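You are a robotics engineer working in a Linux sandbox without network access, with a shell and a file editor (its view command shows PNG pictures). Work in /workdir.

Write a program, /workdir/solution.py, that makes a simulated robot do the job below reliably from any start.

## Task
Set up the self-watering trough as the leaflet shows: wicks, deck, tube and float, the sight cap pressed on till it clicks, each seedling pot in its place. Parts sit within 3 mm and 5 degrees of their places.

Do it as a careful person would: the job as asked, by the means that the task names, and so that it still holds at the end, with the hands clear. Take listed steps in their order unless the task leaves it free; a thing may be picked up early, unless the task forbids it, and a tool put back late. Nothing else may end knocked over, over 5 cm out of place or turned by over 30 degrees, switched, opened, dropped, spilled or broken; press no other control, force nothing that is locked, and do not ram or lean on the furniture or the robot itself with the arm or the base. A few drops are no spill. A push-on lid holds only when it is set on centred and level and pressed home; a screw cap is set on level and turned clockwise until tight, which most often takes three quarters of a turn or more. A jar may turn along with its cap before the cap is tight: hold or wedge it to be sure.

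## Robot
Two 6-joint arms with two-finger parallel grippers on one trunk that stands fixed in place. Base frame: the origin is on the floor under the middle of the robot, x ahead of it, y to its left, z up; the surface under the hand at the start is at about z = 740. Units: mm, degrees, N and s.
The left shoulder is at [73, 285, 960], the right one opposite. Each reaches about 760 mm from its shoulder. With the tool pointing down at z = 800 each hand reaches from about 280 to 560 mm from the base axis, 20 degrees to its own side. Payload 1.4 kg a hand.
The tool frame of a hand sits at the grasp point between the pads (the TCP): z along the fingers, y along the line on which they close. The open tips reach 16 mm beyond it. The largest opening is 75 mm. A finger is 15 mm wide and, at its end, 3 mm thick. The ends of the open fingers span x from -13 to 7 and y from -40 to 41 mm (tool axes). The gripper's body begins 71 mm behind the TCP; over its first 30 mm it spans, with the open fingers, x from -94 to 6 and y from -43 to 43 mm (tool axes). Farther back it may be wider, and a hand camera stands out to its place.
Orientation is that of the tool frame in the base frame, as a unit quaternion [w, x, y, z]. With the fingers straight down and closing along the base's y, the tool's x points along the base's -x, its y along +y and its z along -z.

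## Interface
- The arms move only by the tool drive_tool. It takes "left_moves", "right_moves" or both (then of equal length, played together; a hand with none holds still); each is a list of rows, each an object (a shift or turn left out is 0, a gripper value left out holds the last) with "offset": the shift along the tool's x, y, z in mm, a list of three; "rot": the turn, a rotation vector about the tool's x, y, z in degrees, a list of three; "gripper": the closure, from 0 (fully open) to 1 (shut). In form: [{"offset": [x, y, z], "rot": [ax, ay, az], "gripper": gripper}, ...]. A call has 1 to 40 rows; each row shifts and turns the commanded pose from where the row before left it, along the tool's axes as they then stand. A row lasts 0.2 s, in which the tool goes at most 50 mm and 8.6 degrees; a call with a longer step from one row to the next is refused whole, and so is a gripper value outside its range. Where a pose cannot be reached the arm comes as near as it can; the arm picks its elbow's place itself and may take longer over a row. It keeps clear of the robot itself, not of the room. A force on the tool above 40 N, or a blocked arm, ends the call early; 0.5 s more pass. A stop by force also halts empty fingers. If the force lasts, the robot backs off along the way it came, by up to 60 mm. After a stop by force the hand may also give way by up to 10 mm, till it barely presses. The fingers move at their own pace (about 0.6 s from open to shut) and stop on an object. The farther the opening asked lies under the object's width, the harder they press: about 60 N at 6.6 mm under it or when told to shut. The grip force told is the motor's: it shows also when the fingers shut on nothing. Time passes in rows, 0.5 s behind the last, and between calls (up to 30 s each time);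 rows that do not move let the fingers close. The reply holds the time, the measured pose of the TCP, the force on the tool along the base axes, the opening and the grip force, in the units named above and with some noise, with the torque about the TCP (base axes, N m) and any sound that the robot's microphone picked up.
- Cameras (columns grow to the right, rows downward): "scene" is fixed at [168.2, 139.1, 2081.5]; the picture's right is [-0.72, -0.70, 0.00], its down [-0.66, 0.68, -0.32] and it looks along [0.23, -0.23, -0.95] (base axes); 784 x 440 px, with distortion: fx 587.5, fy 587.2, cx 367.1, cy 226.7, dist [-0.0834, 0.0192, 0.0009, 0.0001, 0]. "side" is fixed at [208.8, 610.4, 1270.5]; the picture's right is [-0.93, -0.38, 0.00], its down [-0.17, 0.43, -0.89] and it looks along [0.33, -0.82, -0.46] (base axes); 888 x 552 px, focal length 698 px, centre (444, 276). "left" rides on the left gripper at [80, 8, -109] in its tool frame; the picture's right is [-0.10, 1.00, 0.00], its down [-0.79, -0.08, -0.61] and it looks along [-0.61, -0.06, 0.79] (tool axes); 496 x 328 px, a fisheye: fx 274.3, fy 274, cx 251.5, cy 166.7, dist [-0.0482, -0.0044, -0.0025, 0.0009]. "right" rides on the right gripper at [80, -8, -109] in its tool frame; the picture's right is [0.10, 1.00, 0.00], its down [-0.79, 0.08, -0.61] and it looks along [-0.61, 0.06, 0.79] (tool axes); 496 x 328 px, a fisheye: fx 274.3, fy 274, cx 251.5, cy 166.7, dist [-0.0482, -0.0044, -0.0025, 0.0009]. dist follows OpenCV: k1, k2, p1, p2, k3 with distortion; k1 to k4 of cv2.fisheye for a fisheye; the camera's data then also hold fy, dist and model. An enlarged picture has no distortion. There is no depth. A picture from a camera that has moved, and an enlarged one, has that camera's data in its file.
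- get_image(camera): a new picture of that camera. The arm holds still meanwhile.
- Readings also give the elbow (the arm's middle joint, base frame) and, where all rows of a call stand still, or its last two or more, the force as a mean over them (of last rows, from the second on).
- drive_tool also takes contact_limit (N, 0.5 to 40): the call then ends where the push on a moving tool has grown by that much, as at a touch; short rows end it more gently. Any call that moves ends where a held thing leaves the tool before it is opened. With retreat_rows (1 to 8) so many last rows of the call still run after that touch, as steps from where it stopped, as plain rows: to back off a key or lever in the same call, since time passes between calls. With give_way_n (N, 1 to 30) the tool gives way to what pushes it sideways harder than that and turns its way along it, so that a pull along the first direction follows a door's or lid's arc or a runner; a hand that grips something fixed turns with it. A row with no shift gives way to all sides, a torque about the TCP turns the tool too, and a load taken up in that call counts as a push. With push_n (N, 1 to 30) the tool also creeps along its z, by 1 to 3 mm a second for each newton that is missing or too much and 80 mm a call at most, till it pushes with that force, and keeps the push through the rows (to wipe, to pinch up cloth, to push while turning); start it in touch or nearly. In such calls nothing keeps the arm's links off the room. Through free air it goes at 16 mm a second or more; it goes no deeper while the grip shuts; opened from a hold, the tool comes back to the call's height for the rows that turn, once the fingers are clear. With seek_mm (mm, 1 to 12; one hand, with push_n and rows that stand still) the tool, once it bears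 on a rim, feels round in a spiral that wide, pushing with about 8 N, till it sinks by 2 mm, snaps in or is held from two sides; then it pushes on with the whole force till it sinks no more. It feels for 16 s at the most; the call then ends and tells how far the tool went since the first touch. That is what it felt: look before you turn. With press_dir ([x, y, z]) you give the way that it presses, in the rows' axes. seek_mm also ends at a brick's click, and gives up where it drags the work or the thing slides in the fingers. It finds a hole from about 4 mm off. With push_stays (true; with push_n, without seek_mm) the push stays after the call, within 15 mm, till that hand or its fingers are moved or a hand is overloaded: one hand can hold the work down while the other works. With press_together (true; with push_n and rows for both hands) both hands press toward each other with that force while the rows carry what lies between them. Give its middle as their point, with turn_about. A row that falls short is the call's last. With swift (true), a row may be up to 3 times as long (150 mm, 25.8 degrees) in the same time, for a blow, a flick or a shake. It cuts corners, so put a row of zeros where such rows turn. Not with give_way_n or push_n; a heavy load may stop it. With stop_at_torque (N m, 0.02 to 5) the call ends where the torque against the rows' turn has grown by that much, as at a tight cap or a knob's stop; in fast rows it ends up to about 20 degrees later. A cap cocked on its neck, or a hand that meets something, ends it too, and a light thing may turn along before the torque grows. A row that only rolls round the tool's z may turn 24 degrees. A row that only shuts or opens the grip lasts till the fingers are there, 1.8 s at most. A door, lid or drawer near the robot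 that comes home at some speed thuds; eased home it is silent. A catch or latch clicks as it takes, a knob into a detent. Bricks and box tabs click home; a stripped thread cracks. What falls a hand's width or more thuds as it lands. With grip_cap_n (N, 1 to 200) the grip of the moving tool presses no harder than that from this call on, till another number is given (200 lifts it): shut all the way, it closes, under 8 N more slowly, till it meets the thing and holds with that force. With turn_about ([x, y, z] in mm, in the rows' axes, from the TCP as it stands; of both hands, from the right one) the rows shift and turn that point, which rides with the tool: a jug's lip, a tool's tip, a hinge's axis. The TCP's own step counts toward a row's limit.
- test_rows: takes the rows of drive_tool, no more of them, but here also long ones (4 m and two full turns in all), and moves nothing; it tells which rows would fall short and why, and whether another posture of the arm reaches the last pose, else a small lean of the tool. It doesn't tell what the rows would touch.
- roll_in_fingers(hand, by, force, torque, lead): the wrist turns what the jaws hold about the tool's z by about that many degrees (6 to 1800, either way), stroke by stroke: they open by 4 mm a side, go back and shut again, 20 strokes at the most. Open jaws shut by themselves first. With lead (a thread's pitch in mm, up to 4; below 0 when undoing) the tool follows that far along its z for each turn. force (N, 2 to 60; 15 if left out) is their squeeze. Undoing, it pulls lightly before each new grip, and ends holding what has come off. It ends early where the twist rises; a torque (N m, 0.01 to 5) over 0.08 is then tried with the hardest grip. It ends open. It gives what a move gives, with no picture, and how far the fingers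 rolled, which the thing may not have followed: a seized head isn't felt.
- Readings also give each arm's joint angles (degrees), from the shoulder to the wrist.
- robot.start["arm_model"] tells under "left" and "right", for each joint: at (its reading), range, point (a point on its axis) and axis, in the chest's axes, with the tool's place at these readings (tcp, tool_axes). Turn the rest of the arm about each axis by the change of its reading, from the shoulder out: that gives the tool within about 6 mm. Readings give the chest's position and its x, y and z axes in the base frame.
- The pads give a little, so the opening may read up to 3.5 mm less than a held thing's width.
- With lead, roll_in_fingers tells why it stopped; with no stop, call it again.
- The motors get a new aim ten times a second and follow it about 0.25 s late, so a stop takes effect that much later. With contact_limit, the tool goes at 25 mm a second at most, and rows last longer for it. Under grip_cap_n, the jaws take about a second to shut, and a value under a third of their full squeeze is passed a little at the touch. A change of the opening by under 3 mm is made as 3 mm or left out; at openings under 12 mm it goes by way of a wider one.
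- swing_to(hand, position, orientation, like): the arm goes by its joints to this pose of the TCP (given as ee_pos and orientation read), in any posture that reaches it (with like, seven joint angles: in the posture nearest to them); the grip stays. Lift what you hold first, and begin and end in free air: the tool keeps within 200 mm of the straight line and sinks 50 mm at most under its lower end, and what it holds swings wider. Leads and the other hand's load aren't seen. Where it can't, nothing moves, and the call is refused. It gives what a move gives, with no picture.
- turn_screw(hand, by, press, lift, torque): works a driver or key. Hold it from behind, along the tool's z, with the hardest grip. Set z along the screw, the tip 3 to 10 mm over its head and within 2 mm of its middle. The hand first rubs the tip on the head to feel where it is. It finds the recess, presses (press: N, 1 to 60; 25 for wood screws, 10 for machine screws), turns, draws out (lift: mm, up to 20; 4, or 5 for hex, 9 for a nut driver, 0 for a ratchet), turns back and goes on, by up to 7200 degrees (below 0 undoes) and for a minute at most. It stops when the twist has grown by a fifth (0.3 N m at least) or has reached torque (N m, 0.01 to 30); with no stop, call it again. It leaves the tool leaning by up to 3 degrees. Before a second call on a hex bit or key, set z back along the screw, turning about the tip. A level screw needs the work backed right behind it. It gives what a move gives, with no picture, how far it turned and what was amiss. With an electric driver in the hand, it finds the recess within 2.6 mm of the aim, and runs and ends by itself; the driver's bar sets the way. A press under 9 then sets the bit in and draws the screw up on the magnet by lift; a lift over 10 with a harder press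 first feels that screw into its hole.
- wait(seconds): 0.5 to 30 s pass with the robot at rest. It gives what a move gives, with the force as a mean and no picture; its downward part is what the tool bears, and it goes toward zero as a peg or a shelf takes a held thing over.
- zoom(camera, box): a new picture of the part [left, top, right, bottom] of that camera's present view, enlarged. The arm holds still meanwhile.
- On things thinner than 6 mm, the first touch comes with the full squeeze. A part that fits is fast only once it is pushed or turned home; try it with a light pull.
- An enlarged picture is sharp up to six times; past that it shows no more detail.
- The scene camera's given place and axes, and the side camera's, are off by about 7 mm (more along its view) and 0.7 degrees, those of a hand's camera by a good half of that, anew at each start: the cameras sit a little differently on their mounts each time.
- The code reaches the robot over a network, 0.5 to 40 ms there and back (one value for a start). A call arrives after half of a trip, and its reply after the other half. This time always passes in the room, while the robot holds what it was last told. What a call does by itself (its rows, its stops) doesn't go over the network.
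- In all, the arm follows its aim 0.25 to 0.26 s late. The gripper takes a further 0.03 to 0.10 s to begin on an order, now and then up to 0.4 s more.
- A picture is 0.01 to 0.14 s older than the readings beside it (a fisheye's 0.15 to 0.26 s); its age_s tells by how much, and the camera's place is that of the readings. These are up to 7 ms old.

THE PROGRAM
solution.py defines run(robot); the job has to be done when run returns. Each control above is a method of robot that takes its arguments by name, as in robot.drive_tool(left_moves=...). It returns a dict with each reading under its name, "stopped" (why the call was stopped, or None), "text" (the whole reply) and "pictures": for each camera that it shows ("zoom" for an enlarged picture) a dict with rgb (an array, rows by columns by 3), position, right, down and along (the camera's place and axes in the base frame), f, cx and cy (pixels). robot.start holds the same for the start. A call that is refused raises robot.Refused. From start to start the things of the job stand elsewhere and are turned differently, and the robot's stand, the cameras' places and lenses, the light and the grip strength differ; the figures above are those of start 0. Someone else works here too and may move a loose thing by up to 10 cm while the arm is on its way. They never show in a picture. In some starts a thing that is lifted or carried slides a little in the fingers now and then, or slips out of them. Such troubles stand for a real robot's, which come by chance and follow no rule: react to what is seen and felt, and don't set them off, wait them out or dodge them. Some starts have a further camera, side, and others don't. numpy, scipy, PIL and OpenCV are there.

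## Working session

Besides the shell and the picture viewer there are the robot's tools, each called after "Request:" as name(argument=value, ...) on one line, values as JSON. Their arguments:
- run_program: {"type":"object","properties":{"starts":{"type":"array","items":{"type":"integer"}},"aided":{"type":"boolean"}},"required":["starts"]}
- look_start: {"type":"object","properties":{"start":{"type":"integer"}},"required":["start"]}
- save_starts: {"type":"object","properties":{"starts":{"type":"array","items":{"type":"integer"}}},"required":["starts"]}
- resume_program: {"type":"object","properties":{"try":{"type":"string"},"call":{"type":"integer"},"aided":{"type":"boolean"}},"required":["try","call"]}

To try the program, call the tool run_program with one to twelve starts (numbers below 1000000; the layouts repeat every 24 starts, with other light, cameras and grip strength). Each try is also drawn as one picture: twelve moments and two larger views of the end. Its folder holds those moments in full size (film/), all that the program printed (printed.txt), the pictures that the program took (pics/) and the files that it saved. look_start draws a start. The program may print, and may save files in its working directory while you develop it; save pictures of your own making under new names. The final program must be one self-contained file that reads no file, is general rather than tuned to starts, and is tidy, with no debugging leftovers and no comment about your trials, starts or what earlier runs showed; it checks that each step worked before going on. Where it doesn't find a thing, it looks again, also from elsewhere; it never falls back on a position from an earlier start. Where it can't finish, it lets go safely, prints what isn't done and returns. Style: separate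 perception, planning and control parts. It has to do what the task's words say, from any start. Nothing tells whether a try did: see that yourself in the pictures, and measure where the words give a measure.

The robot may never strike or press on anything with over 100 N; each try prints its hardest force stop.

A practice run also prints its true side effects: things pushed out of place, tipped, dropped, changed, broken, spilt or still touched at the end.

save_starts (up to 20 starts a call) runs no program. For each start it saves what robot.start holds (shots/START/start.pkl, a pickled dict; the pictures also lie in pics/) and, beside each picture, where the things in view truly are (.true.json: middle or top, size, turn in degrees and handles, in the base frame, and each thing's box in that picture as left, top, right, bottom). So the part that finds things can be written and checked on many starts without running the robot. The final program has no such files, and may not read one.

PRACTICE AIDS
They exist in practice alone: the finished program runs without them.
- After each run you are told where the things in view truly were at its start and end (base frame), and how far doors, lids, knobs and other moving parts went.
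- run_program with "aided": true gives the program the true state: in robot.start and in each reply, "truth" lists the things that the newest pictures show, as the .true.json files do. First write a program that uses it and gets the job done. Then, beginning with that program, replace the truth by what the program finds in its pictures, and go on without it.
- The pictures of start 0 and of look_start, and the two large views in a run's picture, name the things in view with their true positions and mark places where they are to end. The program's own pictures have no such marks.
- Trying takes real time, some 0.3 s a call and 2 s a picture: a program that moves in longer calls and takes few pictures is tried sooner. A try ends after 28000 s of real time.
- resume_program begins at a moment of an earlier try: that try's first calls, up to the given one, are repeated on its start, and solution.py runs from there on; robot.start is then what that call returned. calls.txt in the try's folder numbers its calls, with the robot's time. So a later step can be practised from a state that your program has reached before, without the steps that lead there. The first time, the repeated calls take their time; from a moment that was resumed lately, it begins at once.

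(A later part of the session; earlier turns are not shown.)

View /workdir/v/a.png

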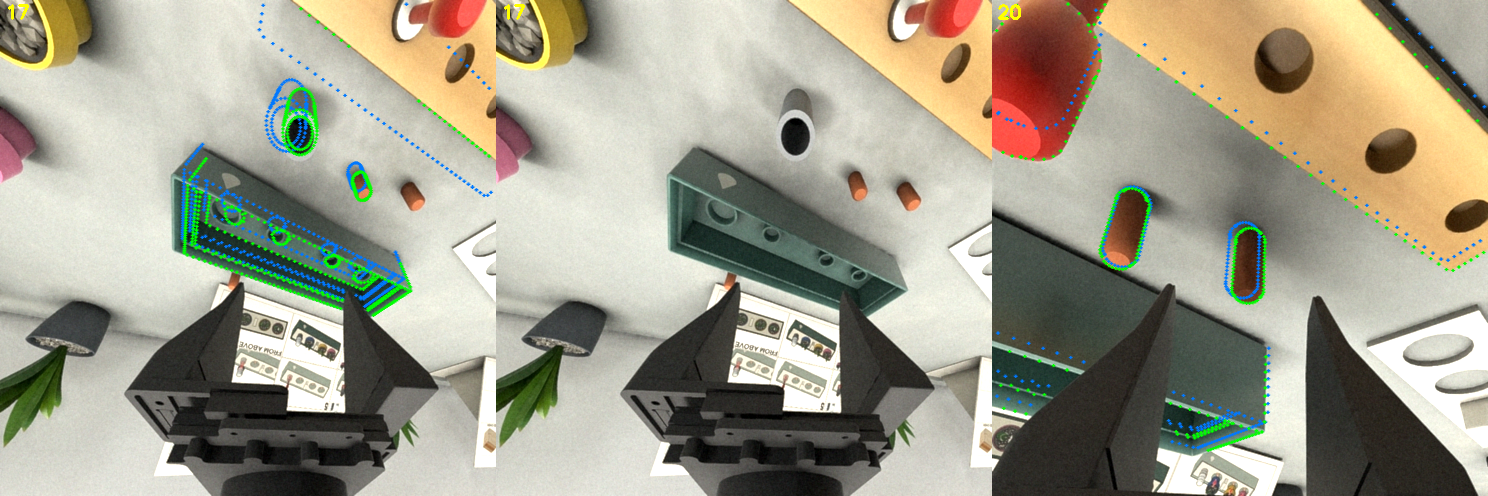

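```bash
cd /workdir && wc -l src/*.py && cat src/e_teyes.py
```

```text
   310 src/a_geometry.py
   234 src/b_parts.py
   195 src/c_edges.py
   149 src/d_belief.py
   404 src/e_survey.py
   104 src/e_teyes.py
   329 src/f_plan.py
   163 src/h_hand.py
   313 src/i_handle.py
   146 src/j_job.py
  2347 total


# ======================================================================================
# Perception: asking the cameras
# ======================================================================================

class Eyes:
    """Takes pictures and brings the bench up to date from them."""

    def __init__(self, robot, bench, hands):
        self.bench, self.belief, self.hands = bench, bench.belief, hands
        self.scene = Camera(robot, "scene", Belief())
        self.overhead = self.last_survey = None

    def survey(self):
        """Looks over the whole table with the scene camera, in tiles that are fine enough for the small parts."""
        n = int(np.clip(np.ceil((self.scene.pose[2, 3] - TABLE) / self.scene.lens["f"] / 1.3), 2, 4))
        tile = self.scene.size / n
        view = plan_view([self.scene.zoom(tile * corner - tile / 30, tile * corner + tile * 31 / 30)
                          for corner in itertools.product(range(n), repeat=2)])
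        self.overhead = self.overhead or Node(self.belief, None, view.told, variances((7, 7, 12), 0.7))
        self.last_survey = self.bench.survey(self.overhead, view, [hand.outline() for hand in self.hands])
        self.map_clutter()

    def map_clutter(self):
        self.last_survey.eye = self.overhead.pose
        self.bench.clutter = Clutter(self.last_survey)

    def find_fingers(self, hand):
        """Measures where the hand's camera sits from the outline of the empty fingers."""
        view = hand.camera.look_at(apply(hand.pose, [(0, 0, 12), (-10, 0, -40)]), hand.gap / 2 + 14)
        fit = fit_shape(view, finger_outline(hand.gap), *self.belief.expect(hand.camera, hand.tool))
        if fit and fit.found > 0.6:
            self.belief.update(hand.camera, hand.tool, fit)
        return bool(fit) and fit.found > 0.6

    def picture(self, hand, things, margin):
        """A picture that shows the things whole."""
        return hand.camera.look_at(np.vstack([t.corners for t in things]), margin)

    def screens(self, hand, thing):
        """What may hide the thing from the hand's camera."""
        back, others = inv(hand.camera.pose), [t for t in self.bench.things if t.state != "lost" and t is not thing]
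        doubt = [0.6 + 2 * np.sqrt(np.trace(self.belief.expect(thing, t)[1][:3, :3]) / 3) for t in others]
        return [(hand_shape(round(hand.gap * 2) / 2), back @ hand.pose, 0.8)] + [
            (t.kind.screen, back @ t.pose, min(grow, 3)) for t, grow in zip(others, doubt)
            if np.linalg.norm(t.middle - thing.middle) < 220 + t.kind.radius]

    def measure(self, hand, view, thing):
        """Fits the thing in a picture. True: found; False: it isn't there; None: too little of it is in sight."""
        screens = self.screens(hand, thing)
        T, covariance = self.belief.expect(hand.camera, thing)
        if len(Samples(view, thing.kind.shape, T, screens)) < 14:
            return None
        best = moved = None
        for share, enough in ((0.05, 0.75), (1, 0.6), (12, 1)):
            shaken = share * thing.shake()
            fit = fit_shape(view, thing.kind.shape, T, 1.5 * covariance + shaken, screens)
            if fit and fit.count >= 14 and (not best or fit.score > best.score + 0.04):
                best, moved = fit.blurred(variances(0.08, 0.08)), shaken
            if best and best.found >= enough:
                break
        surprising = best and best.surprise(T, covariance) > 20
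        if not best or best.found < thing.kind.evidence + 0.1 * surprising:
            return False
        if surprising:
            thing.doubt(moved + (thing.state == "loose") * level_variances(thing.pose, (40, 40, 0), (0, 0, 10)))
        self.belief.update(hand.camera, thing, best)
        return True

    def check_ends(self, hand, view, thing):
        """Turns the thing's estimate round if the picture shows it the other way round."""
        screens, back = self.screens(hand, thing), inv(hand.camera.pose)
        covariance = 1.5 * self.belief.expect(hand.camera, thing)[1] + thing.shake()
        poses = thing.pose, thing.kind.turned_round(thing.pose)
        fits = [fit_shape(view, thing.kind.shape, back @ pose, covariance, screens) for pose in poses]
        if fits[1] and fits[1].score > (fits[0].score if fits[0] else 0) + 0.03:
            thing.rest(poses[1], 6, 3)

    def search(self, hand, thing, point, within, guesses=()):
        """Looks for a lost thing at some guessed poses, and lying or standing anywhere round a point."""
        kind, view = thing.kind, hand.camera.look_at(ring_points(within + 20, 0, n=8) + point, 15)
        for other in self.bench.neighbours(point, within):
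            self.measure(hand, view, self.bench.landmark if other is self.bench.trough else other)
        eye = hand.camera.pose
        screens = [(hand_shape(FULL_GAP), inv(eye) @ hand.pose, 0.8)] + [
            (t.kind.screen, inv(eye) @ t.pose, 1.5) for t in self.bench.standing()]
        poses = list(guesses)
        for lying in (False, True)[:1 + kind.round]:
            rough = sweep(view, eye, kind.shape, resting_poses(kind, lying), self.bench.perches(kind, point, within),
                          lambda pose, spots: (spots, np.zeros(len(spots))), 3)
            poses += distinct(rough, kind, 3, 9)
        poses += [kind.turned_round(pose) for pose in poses if kind.two_ended]
        fits = [fit_shape(view, kind.shape, inv(eye) @ pose, level_variances(pose, (4, 4, 10), (8, 8, 4)), screens) for pose in poses]
        fits = [f for f in fits if f and f.count >= 25 and f.found > 0.65 and f.score > 0.3
                and thing.refutations(eye @ f.pose) < 2 and self.bench.fits_with(thing, eye @ f.pose)]
        if fits:
            fit = max(fits, key=lambda f: f.score + 0.1 * f.seen)
            thing.put(None, eye @ fit.pose, variances(8, 10))
            thing.state, thing.sighted, thing.concealed = "loose", False, True
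            self.belief.update(hand.camera, thing, fit.blurred(variances(1, 1)))
            self.last_survey.explain(kind, thing.pose)
            self.map_clutter()
        return bool(fits)
```

```bash
cd /workdir && cat src/i_handle.py src/j_job.py
```

```text
# ======================================================================================
# Control: taking, carrying and placing parts
# ======================================================================================

class Trouble(Exception):
    """A step didn't go as planned; the bench has to be looked over again."""


class Handler:
    """Carries out hops, checking each stage by sight and touch."""

    def __init__(self, bench, eyes, planner, hands):
        self.bench, self.eyes, self.planner, self.hands = bench, eyes, planner, hands

    # ---- travelling

    def balls(self, hand):
        balls = hand_balls(hand.gap)
        if hand.held:
            part = hand.held.kind.balls()
            balls = np.vstack([balls, np.c_[apply(hand.held.local, part[:, :3]), part[:, 3]]])
        return balls

    def swing(self, hand, q, gap=None):
        """Travels to the joint angles through free air."""
        room = self.planner.room()
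        for _ in range(3):
            way = find_way(room, hand.arm, hand.joints, q, self.balls(hand))
            arrived = hand.follow(way[1:], 25 if hand.held else 35, gap)
            self.check_grip(hand)
            if arrived:
                return
            hand.go(shifted(hand.pose, 15 * UP))
        raise Trouble("the arm doesn't get through")

    def travel(self, hand, pose, gap=None):
        for other in self.hands:
            if other is not hand:
                self.park(other)
        self.swing(hand, hand.arm.solve(pose)[0], gap)
        hand.settle(pose, 4, 1)

    def park(self, hand):
        if np.abs(hand.joints - hand.parked).max() > 8:
            self.swing(hand, hand.parked)

    def check_grip(self, hand):
        if hand.held and hand.gap < hand.held_gap - 4:
            thing, hand.held = hand.held, None
            thing.lose()
            raise Trouble(f"the {thing.kind.name} slipped out of the fingers")

    # ---- looking

    def look_over(self, hand, thing):
        """Measures a loose thing and its neighbours from where the hand is; tells what `Eyes.measure` tells of the thing."""
        near = [t for t in self.bench.neighbours(thing.middle, 110) if t is not thing]
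        for t in near + [thing]:
            t.doubt(t.shake() / 8)
        view, missing = self.eyes.picture(hand, [thing], 80), []
        for t in near:
            seen = self.eyes.measure(hand, view, self.bench.landmark if t is self.bench.trough else t)
            if seen is False and not t.rechecked and t.in_full_view(hand.camera, view):
                missing.append(t)
            t.rechecked = t in missing or (t.rechecked and not seen)
        if self.bench.either_way(thing) and not thing.sighted:
            self.eyes.check_ends(hand, view, thing)
        seen = self.eyes.measure(hand, view, self.bench.landmark if thing is self.bench.trough else thing)
        if seen:
            thing.sighted = hand.registered = True
        if missing:
            raise Trouble(f"the {missing[0].kind.name} may have been moved")
        return seen

    def sight(self, hands, thing):
        """Makes sure from a safe height that a loose thing is where it is thought to be."""
        for hand, pose in self.planner.viewpoints(hands, thing.corners, 260, thing)[:2]:
            self.travel(hand, pose, FULL_GAP)
            if not hand.registered:
                self.eyes.find_fingers(hand)
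            if self.look_over(hand, thing):
                return
        thing.refute()
        raise Trouble(f"the {thing.kind.name} isn't where it was")

    def search(self, thing, seats=()):
        """Looks with the hands' cameras for a thing that the scene camera doesn't show."""
        guesses = [shifted(seat.pose, up * UP) for seat in seats for up in (0, 10)]
        for n, point in enumerate(self.planner.search_places(thing)):
            within = 110 if thing.kind.round else 160
            for hand, pose in self.planner.viewpoints(self.hands, ring_points(60, 15, n=8) + point, 2.6 * within)[:2 if n < 3 else 1]:
                self.travel(hand, pose, FULL_GAP)
                if self.eyes.search(hand, thing, point, within, guesses):
                    return
        raise Trouble(f"the {thing.kind.name} is nowhere to be seen")

    def measure_held(self, hand):
        thing = hand.held
        thing.doubt(thing.shake() / 100)
        if self.eyes.measure(hand, self.eyes.picture(hand, [thing], 8), thing) is False:
            raise Trouble(f"the {thing.kind.name} isn't seen in the fingers")

    # ---- taking

    def hover(self, thing, hop):
        """Brings the open hand over the thing; tells whether it sees it from there."""
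        gap, rise = opening(hop.grasp, hop.source), max(thing.top - hop.take[2, 3] + 30, 45)
        pose = hover_pose(self.planner.room(), hop.hand.arm, hop.take, rise, hand_balls(gap))
        self.travel(hop.hand, pose, min(gap + 20, FULL_GAP))
        return self.look_over(hop.hand, thing)

    def approach(self, thing, hop):
        """Looks at the thing with the hand that is to take it."""
        if not (hop.hand.registered and self.hover(thing, hop)):
            self.sight([hop.hand], thing)

    def take(self, thing, hop):
        hand, kind, gap = hop.hand, thing.kind, opening(hop.grasp, hop.source)
        grasp, rise = inv(thing.pose) @ hop.take, max(thing.top - hop.take[2, 3] + 20, 20)
        away = twist_between(hand.pose, hop.take)
        if np.linalg.norm(away[3:]) > 12 * DEG or np.linalg.norm(away[:3]) > 1.5 * rise + 60:
            self.hover(thing, hop)
        above = shifted(thing.pose @ grasp, rise * UP)
        hand.go(shifted(above, max(hand.pose[2, 3] - above[2, 3], 0) * UP), above, gap=gap)
        for height in (rise, 0):
            seen = self.eyes.measure(hand, self.eyes.picture(hand, [thing], 8), thing)
            if seen is False and height:
                raise Trouble(f"the {kind.name} isn't where it was")
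            if seen is None:
                self.look_over(hand, thing)
            hand.settle(shifted(thing.pose @ grasp, height * UP), 1.2)
            hand.settle(thing.pose @ grasp, 1.2)
        hand.close(kind.squeeze)
        if not -4 < hand.gap - hop.grasp.width < 3:
            hand.open(gap)
            hand.go(above)
            thing.sighted = False
            thing.refute()
            raise Trouble(f"the fingers didn't close well on the {kind.name}")
        thing.grip(hand.tool, hop.grasp)
        hand.held, hand.held_gap = thing, hand.gap
        hand.go(shifted(hand.pose, hop.source.rise * UP))
        self.check_grip(hand)

    # ---- setting down

    def holding_at(self, hand, pose):
        """The tool's pose that brings the held part to a pose; a round part keeps its present spin."""
        thing = hand.held
        if thing.kind.round:
            pose = frame(turn_onto(thing.pose[:3, 2], pose[:3, 2]) @ thing.pose[:3, :3], pose[:3, 3])
        return pose @ inv(thing.local)

    def carry(self, hand, sites):
        """Takes the held part to a place above the best of the sites, and tells which; None if none will do."""
        placing = self.planner.placing(hand.held, hand, sites)
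        if placing:
            self.travel(hand, shifted(placing[1], placing[0].rise * UP))
        return placing and placing[0]

    def release(self, hand, site):
        thing, hand.held = hand.held, None
        hand.open(min(hand.gap + 2 * site.play + 1, FULL_GAP))
        hand.go(shifted(hand.pose, max(thing.top - hand.pose[2, 3] + 25, 25) * UP), step=8)

    def set_down(self, hand, site):
        """Lowers the held part onto the table and lets it go."""
        thing = hand.held
        self.eyes.measure(hand, self.eyes.picture(hand, [thing], 8), thing)
        hand.settle(self.holding_at(hand, shifted(site.pose, 5 * UP)), 0.8)
        hand.settle(self.holding_at(hand, shifted(site.pose, -0.5 * UP)), 0.8, 2)
        self.check_grip(hand)
        if thing.pose[2, 3] > site.pose[2, 3] + 9:
            raise Trouble(f"something is under the {thing.kind.name}")
        thing.rest(shifted(site.pose, (thing.pose - site.pose)[:3, 3] * (1, 1, 0)), 3, 4)
        self.release(hand, site)

    def put_aside(self, hand):
        """Sets the held part down at any free place."""
        site = self.carry(hand, self.planner.stops(self.planner.room(), hand.held)) or self.carry(
            hand, self.planner.stops(self.planner.room(), hand.held, lying=True))
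        if not site:
            raise Trouble(f"there is no place for the {hand.held.kind.name}")
        self.set_down(hand, site)

    # ---- inserting

    def hold_over(self, hand, seat, height):
        return self.holding_at(hand, shifted(seat.pose, height * UP))

    def look_in(self, hand, seat):
        self.check_grip(hand)
        view = hand.camera.look_at(seat.outline(hand.held), 8)
        for thing in dict.fromkeys((self.bench.landmark, seat.guide, hand.held)):
            self.eyes.measure(hand, view, thing)

    def align(self, hand, seat, height):
        """Holds the part `height` over its seat, looking and correcting until it is about centred there."""
        for _ in range(4):
            hand.settle(self.hold_over(hand, seat, height), 1.0, 3, hand.held.local[:3, 3])
            self.look_in(hand, seat)
            if seat.offset(hand.held) < 2 and seat.lean(hand.held) < 1.5:
                return

    def lower(self, hand, seat, height, width=0.0):
        """Centres the part and lowers it gently to a height over its seat; tells whether it got there.

        With a `width` it bears on what it meets, and feels round in a spiral that wide.
        """
        goal = self.hold_over(hand, seat, height)
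        spiral = [shifted(goal, direction(30 * i) * width * np.sqrt(i / 32)) for i in range(1, 33)] + [goal]
        hand.go(shifted(goal, (hand.pose - goal)[2, 3] * UP), goal, *spiral * bool(width), step=3, touching=True)
        self.check_grip(hand)
        return hand.pose[2, 3] - goal[2, 3] < 3

    def enter(self, hand, seat, height):
        """Leads the part's foot through an opening; where it meets the rim, it feels for the way in."""
        for width in (2.0, 3.0, 4.0):
            self.align(hand, seat, height + 3)
            if self.lower(hand, seat, height - 6):
                return
            self.look_in(hand, seat)
            if self.lower(hand, seat, height - 7, width):
                return
            self.look_in(hand, seat)
            hand.go(self.hold_over(hand, seat, height + 3))
        raise Trouble(f"the {hand.held.kind.name} doesn't go in")

    def leaning(self, hand, seat, way, clear, out, height, lean):
        """The tool's pose that leans the held part one `way`, with its foot `out` mm off its seat toward `clear`."""
        return self.holding_at(hand, frame(rot(np.cross(UP, way) * lean * DEG), seat.pose[:3, 3] + out * clear + height * UP))

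    def hook(self, hand, seat, gate):
        """Works a part through a snug opening: its low side catches the rim, and it is righted while drawn against it."""
        thing, ahead = hand.held, heading(hand.pose[:3, 2] - hand.pose[:3, 0])
        ways = [direction(ahead + turn) for turn in (0, 180, 90, -90)]
        poses = np.array([self.leaning(hand, seat, way, way, 0, gate, 15) for way in ways])
        way = ways[np.argmin(hold_costs(self.planner.room(), hand.arm, poses, hand.gap, 5) + (0, 1, 3, 3))]
        clear = way if thing.kind is CAP else -way      # the cap goes round its rim, the tube inside
        at, foot = functools.partial(self.leaning, hand, seat, way, clear), thing.local[:3, 3]
        for out, over in ((3, 1), (4.5, 0), (2, 0.5), (6, -1)):
            for _ in range(2):
                hand.settle(at(out, gate + 6, 15), 0.8, 3, foot)
                self.look_in(hand, seat)
            hand.go(at(out, gate + over, 15), step=3, touching=True)
            hand.bear([(at(0, gate + over, 15), 0 * UP), (at(1 - out, gate + over - 0.5, 15), -0.7 * clear)], foot)
            hand.bear([(at(-2, gate - 1, 10), -0.7 * clear - UP), (at(-2, gate - 3, 5), -0.7 * clear - 2 * UP),
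                       (at(-1, gate - 6, 0), -0.3 * clear - 3 * UP)], foot)
            self.look_in(hand, seat)
            if seat.height(thing) < gate - 3 and seat.offset(thing) < 7 and seat.lean(thing) < 6:
                return
            hand.go(shifted(hand.pose, (gate + 7 - seat.height(thing)) * UP))
        raise Trouble(f"the {thing.kind.name} doesn't go in")

    def press(self, hand, seat):
        """Presses the cap down, harder each time, till it clicks."""
        for force in (14, 20, 26, 32, 32):
            pose = self.hold_over(hand, seat, seat.height(hand.held))
            hand.bear([(pose, -f * UP) for f in (3, force, force, 0)], hand.held.local[:3, 3])
            self.look_in(hand, seat)
            if hand.clicked:
                return
        if seat.height(hand.held) > 2:
            raise Trouble("the sight cap doesn't go home")
        print("The sight cap is pressed home, but no click was heard.")

    def insert(self, hand, site):
        """Leads the held part through its seat's openings, one after the other, and lets it go there."""
        thing, seat, landmark = hand.held, site.seat, self.bench.landmark
        self.measure_held(hand)
        self.bench.trough.doubt(self.bench.trough.shake() / 8)
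        if self.eyes.measure(hand, self.eyes.picture(hand, [landmark], 10), landmark) is False:
            raise Trouble("the trough isn't where it was")
        hand.clicked = False
        for gate in seat.gates:
            if gate > site.drop:
                (self.hook if gate == seat.snug else self.enter)(hand, seat, gate)
        if thing.kind is CAP:
            self.press(hand, seat)
        elif seat.height(thing) > site.drop + 2:
            self.lower(hand, seat, site.drop)
        thing.seat(seat)
        self.release(hand, site)
        self.inspect([hand], thing)

    def sits(self, hand, view, thing):
        """Whether the picture shows the part in its place."""
        for guide in dict.fromkeys((self.bench.landmark, thing.place.guide)):
            self.eyes.measure(hand, view, guide)
        return self.eyes.measure(hand, view, thing) and thing.place.holds(thing)

    def inspect(self, hands, thing):
        """Looks, if need be from several sides, at whether a part that was let go sits in its place."""
        for hand, pose in self.planner.viewpoints(hands, thing.corners, 180 + thing.kind.radius, thing):
            self.travel(hand, pose)
            if self.sits(hand, self.eyes.picture(hand, [thing], 60 if thing.kind.round else 15), thing):
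                return
            thing.seat(thing.place)
        if thing.kind is not CAP:      # its click has shown that it is home
            thing.lose()
            raise Trouble(f"the {thing.kind.name} doesn't sit right")

    def review(self, things):
        """Checks in one picture that the things still sit in their places, and looks closer where it doesn't show that."""
        for hand, pose in self.planner.viewpoints(self.hands, np.vstack([t.corners for t in things]), 260, *things)[:1]:
            self.travel(hand, pose)
            view = self.eyes.picture(hand, [self.bench.trough, *things], 10)
            things = [t for t in things if not self.sits(hand, view, t)]
        for thing in things:
            thing.seat(thing.place)
            self.inspect(self.hands, thing)


# ======================================================================================
# The job
# ======================================================================================

def leaflet_steps(b):
    """The steps in the leaflet's order, each as (parts, their seats)."""
    wick_seats = [Seat(b.trough, x, FLOOR, [10], 62, 2.5, ((0, 0), (4, 1), (7, 3))) for x in WICK_SEATS]
    steps = [(b.wicks, wick_seats),
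             ([b.deck], [Seat(b.trough, 0, LEDGE, [12], 24, 5, ((0, 0),))]),
             ([b.tube], [Seat(b.deck, TUBE_SEAT, FLOOR - LEDGE, [45.6, 10], 62, 4, ((0, 0), (4, 1)), snug=45.6)]),
             ([b.float], [Seat(b.tube, 0, 0, [70], 80, 4, ((4, 0), (10, 0.5)))]),
             ([b.cap], [Seat(b.tube, 0, 70 - CAP_DEPTH, [26, CAP_DEPTH], 36, 4, ((0, 0),), snug=CAP_DEPTH)])]
    for colour in ("yellow", "pink", "blue"):
        drops = ((1, 0), (5, 0.7), (10, 1.5), (17, 3))
        steps.append(([b.pots[colour]], [Seat(b.deck, POT_SEATS[colour], -26, [30], 40, 2.5, drops)]))
    return steps


class Job:
    """Works through the steps, and starts afresh from what it sees whenever something has gone wrong."""

    PATIENCE = 32          # for one part: each pick or place takes 1 of it, each trouble 4

    def __init__(self, robot):
        self.bench = Bench()
        self.hands = [Hand(robot, side, self.bench.belief) for side in ("left", "right")]
        self.eyes = Eyes(robot, self.bench, self.hands)
        self.planner = Planner(self.bench, self.hands)
        self.handler = Handler(self.bench, self.eyes, self.planner, self.hands)
        self.steps, self.failures = leaflet_steps(self.bench), (Trouble, robot.Refused, np.linalg.LinAlgError)
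        self.hop, self.surveyed, self.deliveries = None, False, 0

    def prepare(self):
        """Measures how the hands' cameras sit, and clears the scene camera's view."""
        for hand in self.hands:
            for gap in (FULL_GAP, 40):
                hand.open(gap)
                self.eyes.find_fingers(hand)
            hand.follow([hand.parked])

    def survey(self):
        for hand in self.hands:
            self.handler.park(hand)
        self.eyes.survey()
        self.surveyed = True

    def find_trough(self):
        trough = self.bench.trough
        if trough.state == "lost":
            self.handler.search(trough)
            self.survey()
        self.handler.sight([min(self.hands, key=lambda hand: np.linalg.norm(hand.arm.base - trough.middle))], trough)
        self.eyes.map_clutter()

    def fetch(self, things, seats):
        """Picks up one of the things, or what is in its way."""
        if all(thing.state == "lost" for thing in things):
            self.handler.search(things[0], seats)
        things, seen = [thing for thing in things if thing.state == "loose"], set()
        while True:
            plan = self.planner.next_hop(things, [site for seat in seats for site in seat.sites()])
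            if not plan:
                unsure = [t for t in things + self.bench.neighbours(seats[0].pose[:3, 3], 150) if not t.sighted]
                if not unsure:
                    raise Trouble(f"there is no way to bring the {things[0].kind.name} to its place")
                self.handler.sight(self.hands, unsure[0])
                continue
            thing, self.hop = plan
            if (thing, self.hop.hand) in seen:
                self.deliveries = 0
                return self.handler.take(thing, self.hop)
            self.handler.approach(thing, self.hop)
            seen.add((thing, self.hop.hand))

    def deliver(self, hand):
        """Brings the held part to where its hop ends; where that fails again and again, it is set down to be taken anew."""
        self.deliveries += 1
        target = self.hop.target
        hopeful = self.bench.trough.sighted and self.deliveries <= (2 if target.seat else 1)
        site = hopeful and self.handler.carry(hand, target.seat.sites() if target.seat else [target])
        if not site:
            self.handler.put_aside(hand)
        elif site.seat:
            self.handler.insert(hand, site)
        else:
            self.handler.set_down(hand, site)

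    def open_steps(self):
        """The parts and the free seats of the steps that aren't done."""
        steps = [([t for t in things if t.state != "seated"],
                  [seat for seat in seats if not any(t.state == "seated" and t.place is seat for t in things)])
                 for things, seats in self.steps]
        return [(things, seats) for things, seats in steps if seats]

    def advance(self):
        """Does what is to be done next; tells whether the job is finished."""
        if not self.surveyed:
            self.survey()
        holders, steps = [hand for hand in self.hands if hand.held], self.open_steps()
        if holders:
            self.deliver(holders[0])
        elif self.bench.trough.state == "lost" or not self.bench.trough.sighted:
            self.find_trough()
        elif steps:
            self.fetch(*steps[0])
        else:
            self.handler.review([*self.bench.pots.values(), self.bench.cap])
            return True
        return False

    def work(self):
        patience, fewest = self.PATIENCE, np.inf
        while patience > 0:
            try:
                if self.advance():
                    return
                patience -= 1
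            except self.failures as trouble:
                print("Looking again:", trouble)
                patience, self.surveyed = patience - 4, False
            left = sum(len(seats) for _, seats in self.open_steps())
            if left < fewest:
                patience, fewest = self.PATIENCE, left

    def finish(self):
        """Lets go of what is still held, draws the hands back and tells how the job stands."""
        for hand in self.hands:
            for action in (self.handler.put_aside, self.handler.put_aside, self.handler.park):
                try:
                    if hand.held or action == self.handler.park:
                        action(hand)
                except self.failures as trouble:
                    print("While clearing up:", trouble)
        left = [thing.kind.name for things, _ in self.open_steps() for thing in things]
        print("Not done: " + ", ".join(left) if left else "The trough is set up.")


def run(robot):
    job = Job(robot)
    job.prepare()
    try:
        job.work()
    finally:
        job.finish()
```

```bash
cd /workdir && cat src/c_edges.py src/d_belief.py
```

```text
# ======================================================================================
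# Perception: fitting a shape's edges to a picture
# ======================================================================================

class View:
    """An enlarged (pinhole) picture and the pose of its camera as the robot tells it."""

    def __init__(self, picture):
        self.rgb = np.asarray(picture["rgb"])
        self.f, self.centre = picture["f"], np.array([picture["cx"], picture["cy"]]) - 0.5
        self.told = camera_pose(picture)
        self.size = np.array(self.rgb.shape[1::-1])
        self.log = np.log(self.rgb.astype(np.float32) + 20)
        self._slopes = {}

    def project(self, X):
        return self.centre + self.f * X[..., :2] / np.maximum(X[..., 2:], 1.0)

    def rays(self, pixels):
        pixels = np.asarray(pixels, float)
        return np.concatenate([(pixels - self.centre) / self.f, np.ones(pixels.shape[:-1] + (1,))], -1)

    def holds(self, pixels, border=3):
        return ((pixels >= border) & (pixels <= self.size - 1 - border)).all(-1)

    def slopes(self, blur):
        """Gradients of the log colours, scaled so that a step gives its height."""
        if blur not in self._slopes:
            soft = cv2.GaussianBlur(self.log, (0, 0), blur)
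            gain = np.sqrt(2 * np.pi * (blur ** 2 + 0.8)) / 8
            self._slopes[blur] = [cv2.Sobel(soft, -1, dx, 1 - dx, scale=gain) for dx in (1, 0)]
        return self._slopes[blur]

    def response(self, pixels, normals, cues, blur):
        """The strength of the expected edge at the pixels; the last axes run over the edge samples."""
        at = np.ascontiguousarray(pixels, np.float32).reshape(-1, len(normals), 2)
        gx, gy = (cv2.remap(g, at, None, cv2.INTER_LINEAR) for g in self.slopes(blur))
        n, cues = normals.astype(np.float32), cues.astype(np.float32)
        across = gx * n[:, :1] + gy * n[:, 1:]
        along = gy * n[:, :1] - gx * n[:, 1:]
        signed = np.einsum("mnc,nc->mn", across, cues) - 0.6 * np.abs(np.einsum("mnc,nc->mn", along, cues))
        free = ~cues.any(1)
        if free.any():
            power = [np.sqrt(np.einsum("mnc,mnc->mn", g[:, free], g[:, free]) / 3) for g in (across, along)]
            signed[:, free] = power[0] - 0.8 * power[1]
        return signed


def camera_pose(picture):
    axes = np.array([picture[k] for k in ("right", "down", "along")], float).T
    return frame(Rotation.from_matrix(axes).as_matrix(), picture["position"])


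class Samples:
    """The visible edge samples of a shape at the pose T (in the camera's frame)."""

    def __init__(self, view, shape, T, screens):
        eye = inv(T)[:3, 3]
        rows = shape.edges_from(eye)
        X = apply(T, rows[:, :3])
        keep = (X[:, 2] > 20) & view.holds(view.project(X))
        keep[keep] = ~shape.hides(rows[keep, :3], eye, -0.25)
        unscreened = keep.sum()
        for other, pose, grow in screens:
            back = inv(pose)
            keep[keep] = ~other.hides(apply(back, X[keep]), back[:3, 3], grow)
        self.seen = keep.sum() / max(unscreened, 1)
        rows, X = rows[keep], X[keep]
        pixels = view.project(X)
        tangent = view.project(X + 0.1 * rows[:, 3:6] @ T[:3, :3].T) - pixels
        normals = unit(tangent[:, ::-1] * (1, -1))
        inside = ((view.project(X + 0.1 * unit(rows[:, 6:9]) @ T[:3, :3].T) - pixels) * normals).sum(1)
        scale = 0.1 * view.f / X[:, 2]
        clear = (np.abs(inside) > 0.12 * scale) & (np.linalg.norm(tangent, axis=1) > 0.1 * scale)
        self.points, self.cues, self.pixels = rows[clear, :3], rows[clear, 9:], pixels[clear]
        self.normals = (normals * np.sign(inside)[:, None])[clear]
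        X = X[clear]
        self.scale = view.f / X[:, 2]
        moves = [np.broadcast_to(a, X.shape) for a in T[:3, :3].T]
        moves += [np.cross(a, X - T[:3, 3]) for a in T[:3, :3].T]
        moves = np.stack(moves, -1)
        self.jacobian = (moves[:, :2] - (X[:, :2] / X[:, 2:])[:, :, None] * moves[:, 2:]) * self.scale[:, None, None]

    def __len__(self):
        return len(self.points)


class Fit:
    """A shape's pose in a picture: the twist from `pose` that the edges ask for is inv(info) @ pull."""

    def __init__(self, pose, info, pull, samples, found, score):
        self.pose, self.info, self.pull = pose, info, pull
        self.count, self.seen = len(samples), samples.seen      # edge samples, and the share that nothing screens
        self.found, self.score = found, score                   # the share that lies on edges, and how well

    def blurred(self, covariance):
        """The same fit, trusted no further than this covariance."""
        soften = np.linalg.inv(np.eye(6) + self.info @ covariance)
        self.info, self.pull = soften @ self.info, soften @ self.pull
        return self

    def surprise(self, T, covariance):
        """The squared distance, in standard deviations, from an expected pose."""
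        pull = self.info @ twist_between(T, self.pose) + self.pull
        step = np.linalg.solve(np.eye(6) + self.info @ covariance, pull)
        return step @ covariance @ step


def saturate(response):
    return response / (np.abs(response) + 0.15)


def search_poses(view, shape, T, root, screens, rng):
    """Annealed random search round T; `root` is the square root of the twist's covariance."""
    samples = Samples(view, shape, T, screens)
    if len(samples) < 8:
        return []
    some = rng.permutation(len(samples))[:140]
    points, normals, cues = samples.points[some], samples.normals[some], samples.cues[some]
    spread = np.sqrt(np.mean(np.sum((samples.jacobian[some] @ root) ** 2, axis=(1, 2))))
    if spread < 1.5:
        return []
    extent = np.linalg.norm(samples.pixels.std(0))
    _, gains, axes = np.linalg.svd((samples.jacobian[some] @ root).reshape(-1, 6), full_matrices=False)
    gains = gains / np.sqrt(len(some))
    blurs = [b for b in (12, 8, 5, 3, 2) if b <= max(2, min(spread / 1.5, extent / 4))]
    z = rng.standard_normal((int(np.clip(60 * (spread / blurs[0]) ** 2, 1000, 6000)), 6)) * 1.3
    z[0] = 0
    for blur in blurs[:1] + blurs + [2]:
        d = z @ root.T
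        local = points @ Rotation.from_rotvec(d[:, 3:]).as_matrix().transpose(0, 2, 1) + d[:, None, :3]
        score = saturate(view.response(view.project(apply(T, local)), normals, cues, blur)).mean(1)
        order = np.argsort(0.004 * (z ** 2).sum(1) - score)
        best = z[order[:40]]
        jitter = np.minimum(0.5, 0.7 * blur / np.maximum(gains, 1e-6))
        z = np.vstack([best, np.repeat(best, 20, 0) + (rng.standard_normal((800, 6)) * jitter) @ axes])
    chosen = []
    for candidate in best:
        if all(np.linalg.norm(gains * (axes @ (candidate - c))) > 2.0 for c in chosen):
            chosen.append(candidate)
    return [twisted(T, root @ c) for c in chosen[:3]]


def edge_offsets(view, samples, reach):
    """For each sample the offset (px) along its normal to the likeliest edge, and that edge's strength."""
    steps = np.arange(-reach, reach + 0.25, 0.5)
    at = samples.pixels + steps[:, None, None] * samples.normals
    tangents = samples.normals[:, ::-1] * (1, -1)
    profile = sum(view.response(at + s * tangents, samples.normals, samples.cues, 0.8) for s in (-1.5, 0, 1.5)) / 3
    peak = np.zeros(profile.shape, bool)
    peak[1:-1] = (profile[1:-1] >= profile[:-2]) & (profile[1:-1] > profile[2:])
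    worth = np.where(peak, profile, 0) * np.exp(-1.5 * (steps / reach) ** 2)[:, None]
    k, n = np.clip(worth.argmax(0), 1, len(steps) - 2), np.arange(len(samples))
    before, top, after = profile[k - 1, n], profile[k, n], profile[k + 1, n]
    fraction = np.clip((after - before) / np.maximum(2 * (2 * top - before - after), 1e-6), -0.5, 0.5)
    return steps[k] + 0.5 * fraction, np.where(peak[k, n], np.maximum(top, 0), 0)


def refine_pose(view, shape, T, prior, prior_info, screens):
    """Robust least squares on the edges, from the pose T on. Edges of one cue share an unknown bias."""
    for reach in (6, 4, 3, 3):
        samples = Samples(view, shape, T, screens)
        if len(samples) < 8:
            return None
        offsets, strength = edge_offsets(view, samples, reach)
        group = np.unique(samples.cues @ (1, 2, 4), return_inverse=True)[1]
        A = np.c_[np.einsum("ni,nik->nk", samples.normals, samples.jacobian), np.eye(group.max() + 1)[group]]
        noise = np.hypot(0.35, 0.12 * samples.scale)
        trust = np.clip((strength - 0.03) / 0.08, 0, 1)
        known = np.eye(A.shape[1]) / (0.8 * noise.mean()) ** 2
        known[:6, :6] = prior_info
        back, d = np.r_[twist_between(T, prior), np.zeros(A.shape[1] - 6)], np.zeros(A.shape[1])
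        for width in (reach / 1.5, reach / 2.5, reach / 3.5, reach / 3.5):
            weight = trust / noise ** 2 / (1 + ((offsets - A @ d) / np.maximum(width, 1.5 * noise)) ** 2) ** 2
            weight *= min(1.0, 40 / len(samples))
            info = A.T @ (A * weight[:, None])
            d = np.linalg.solve(info + known, A.T @ (weight * offsets) + known @ back)
        T, left = twisted(T, d[:6]), offsets - A @ d
    close = np.exp(-0.5 * (left / (2 * noise)) ** 2)
    found = float(np.mean((np.abs(left) < 2.5 * noise) & (trust > 0.4)))
    back = twist_between(T, prior)
    score = float(np.mean(close * saturate(strength))) - 0.002 * back @ prior_info @ back
    info = info[:6, :6] - info[:6, 6:] @ np.linalg.solve((info + known)[6:, 6:], info[6:, :6])
    return Fit(T, info, A[:, :6].T @ (weight * left), samples, found, score)


def fit_shape(view, shape, T, covariance, screens=()):
    """The best fit of a shape that is expected at T (camera frame) with this covariance of its twist."""
    covariance = covariance + np.diag([1e-4] * 3 + [1e-8] * 3)
    root, prior_info = np.linalg.cholesky(covariance), np.linalg.inv(covariance)
    starts = [T] + search_poses(view, shape, T, root, screens, np.random.default_rng(0))
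    fits = [refine_pose(view, shape, start, T, prior_info, screens) for start in starts]
    return max((f for f in fits if f), key=lambda f: f.score, default=None)


# ======================================================================================
# Perception: one joint estimate of where the parts, the cameras and the hands truly are
# ======================================================================================

class Belief:
    """The covariance of all estimated frames, as in an extended Kalman filter."""

    def __init__(self):
        self.P = np.zeros((0, 0))
        self.nodes = []

    def add(self, node, covariance):
        n = len(self.P)
        node.at = slice(n, n + len(covariance))
        self.P = np.pad(self.P, (0, len(covariance)))
        self.P[node.at, node.at] = covariance
        self.nodes.append(node)

    def relation(self, viewer, node):
        """The node's pose in the viewer's frame, and how its twist depends on the state."""
        T = inv(viewer.pose) @ node.pose
        return T, node.jacobian() - adjoint(inv(T)) @ viewer.jacobian()

    def expect(self, viewer, node):
        T, G = self.relation(viewer, node)
        return T, G @ self.P @ G.T

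    def update(self, viewer, node, fit):
        total = np.zeros(len(self.P))
        for _ in range(3):
            T, G = self.relation(viewer, node)
            gain = self.P @ G.T @ np.linalg.inv(np.eye(6) + fit.info @ G @ self.P @ G.T)
            step = gain @ (fit.info @ (twist_between(T, fit.pose) + G @ total) + fit.pull) - total
            total += step
            for other in self.nodes:
                other.correct(step[other.at])
        self.P -= gain @ fit.info @ G @ self.P
        self.P = (self.P + self.P.T) / 2


class Node:
    """An uncertain frame that rides on its parent (None: the base frame)."""

    def __init__(self, belief, parent, local, covariance):
        self.belief, self.parent, self.local = belief, parent, local
        belief.add(self, covariance)

    @property
    def pose(self):
        return self.parent.pose @ self.local if self.parent else self.local

    def jacobian(self):
        J = adjoint(inv(self.local)) @ self.parent.jacobian() if self.parent else np.zeros((6, len(self.belief.P)))
        J[:, self.at] = np.eye(6)
        return J

    def correct(self, step):
        self.local = twisted(self.local, step)

    def put(self, parent, local, covariance):
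        """Start the estimate afresh."""
        self.parent, self.local = parent, local
        self.belief.P[self.at, :] = self.belief.P[:, self.at] = 0
        self.doubt(covariance)

    def doubt(self, covariance):
        self.belief.P[self.at, self.at] += covariance


class ToolNode:
    """A hand's true tool frame: the readings plus a lasting offset and a changing play in each joint."""

    OFFSET = np.array([1.2, 1.5, 1.5, 2.0, 2.0, 2.0])
    PLAY = np.array([0.2, 0.15, 0.2, 0.4, 0.4, 0.5])

    def __init__(self, belief, arm, told, q):
        self.belief, self.arm, self.told, self.q = belief, arm, told, q
        self.state = np.zeros(12)
        belief.add(self, np.diag(np.r_[self.OFFSET, self.PLAY] ** 2))

    @property
    def error(self):
        return self.state[:6] + self.state[6:]

    @property
    def pose(self):
        return self.told @ inv(self.arm.pose(self.q)) @ self.arm.pose(self.q + self.error)

    def jacobian(self):
        J = np.zeros((6, len(self.belief.P)))
        J[:, self.at] = np.tile(self.arm.jacobian(self.q + self.error), 2)
        return J

    def correct(self, step):
        self.state += step

    def moved(self, told, q):
        travel = np.abs(q - self.q)
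        keep = np.r_[np.ones(6), np.exp(-(travel + 0.1 * travel.max() + 0.05) / 1.5)]
        drift = np.minimum(travel.max(), 30) / 30 * (0.25 * self.PLAY) ** 2
        P = self.belief.P
        P[self.at, :] *= keep[:, None]
        P[:, self.at] *= keep
        P[self.at, self.at] += np.diag(np.r_[drift, (1 - keep[6:] ** 2) * self.PLAY ** 2])
        self.state *= keep
        self.told, self.q = told, q
        self.arm.limits = self.arm.read_limits + self.error

    def told_for(self, pose):
        """What the readings will be when the tool truly is at this pose."""
        q = self.arm.solve(pose)[0]
        return pose @ inv(self.arm.pose(q)) @ self.arm.pose(q - self.error)


class Camera(Node):
    """A camera, with the lens of its plain picture for aiming enlarged ones."""

    def __init__(self, robot, name, belief, tool=None):
        self.robot, self.name, self.lens = robot, name, robot.start["pictures"][name]
        self.size = np.array(np.shape(self.lens["rgb"])[1::-1])
        self.mount = inv(tool.told) @ camera_pose(self.lens) if tool else camera_pose(self.lens)
        spread = variances((3, 3, 5.5), 0.3) if tool else variances((7, 7, 12), 0.7)
        super().__init__(belief, tool, self.mount, spread)

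    def lens_pixels(self, X):
        """Where points (camera frame) lie in the plain picture."""
        k, r = self.lens.get("dist", np.zeros(4)), np.maximum(np.hypot(X[:, 0], X[:, 1]), 1e-9)
        a = np.arctan2(r, X[:, 2]) if self.lens.get("model") == "fisheye" else r / X[:, 2]
        a = a * (1 + k[0] * a ** 2 + k[1] * a ** 4)
        return self.lens["f"] * X[:, :2] * (a / r)[:, None] + (self.lens["cx"], self.lens["cy"])

    def zoom(self, low, high):
        low = np.clip(low, 0, self.size - 40)
        high = np.clip(high, low + 40, self.size)
        reply = self.robot.zoom(camera=self.name, box=[int(v) for v in (*low, *high)])
        view = View(reply["pictures"]["zoom"])
        if self.parent:
            self.parent.told = view.told @ inv(self.mount)
        return view

    def look_at(self, points, margin):
        """An enlarged picture of these points (base frame) and `margin` mm round them."""
        X = apply(inv(self.pose), points)
        X = np.vstack([X + margin * np.array(d) for d in ((1, 0, 0), (-1, 0, 0), (0, 1, 0), (0, -1, 0))])
        X[:, 2] = np.maximum(X[:, 2], np.abs(X[:, :2]).max(1) / 1.3)
        pixels = self.lens_pixels(X)
        return self.zoom(pixels.min(0), pixels.max(0))
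```

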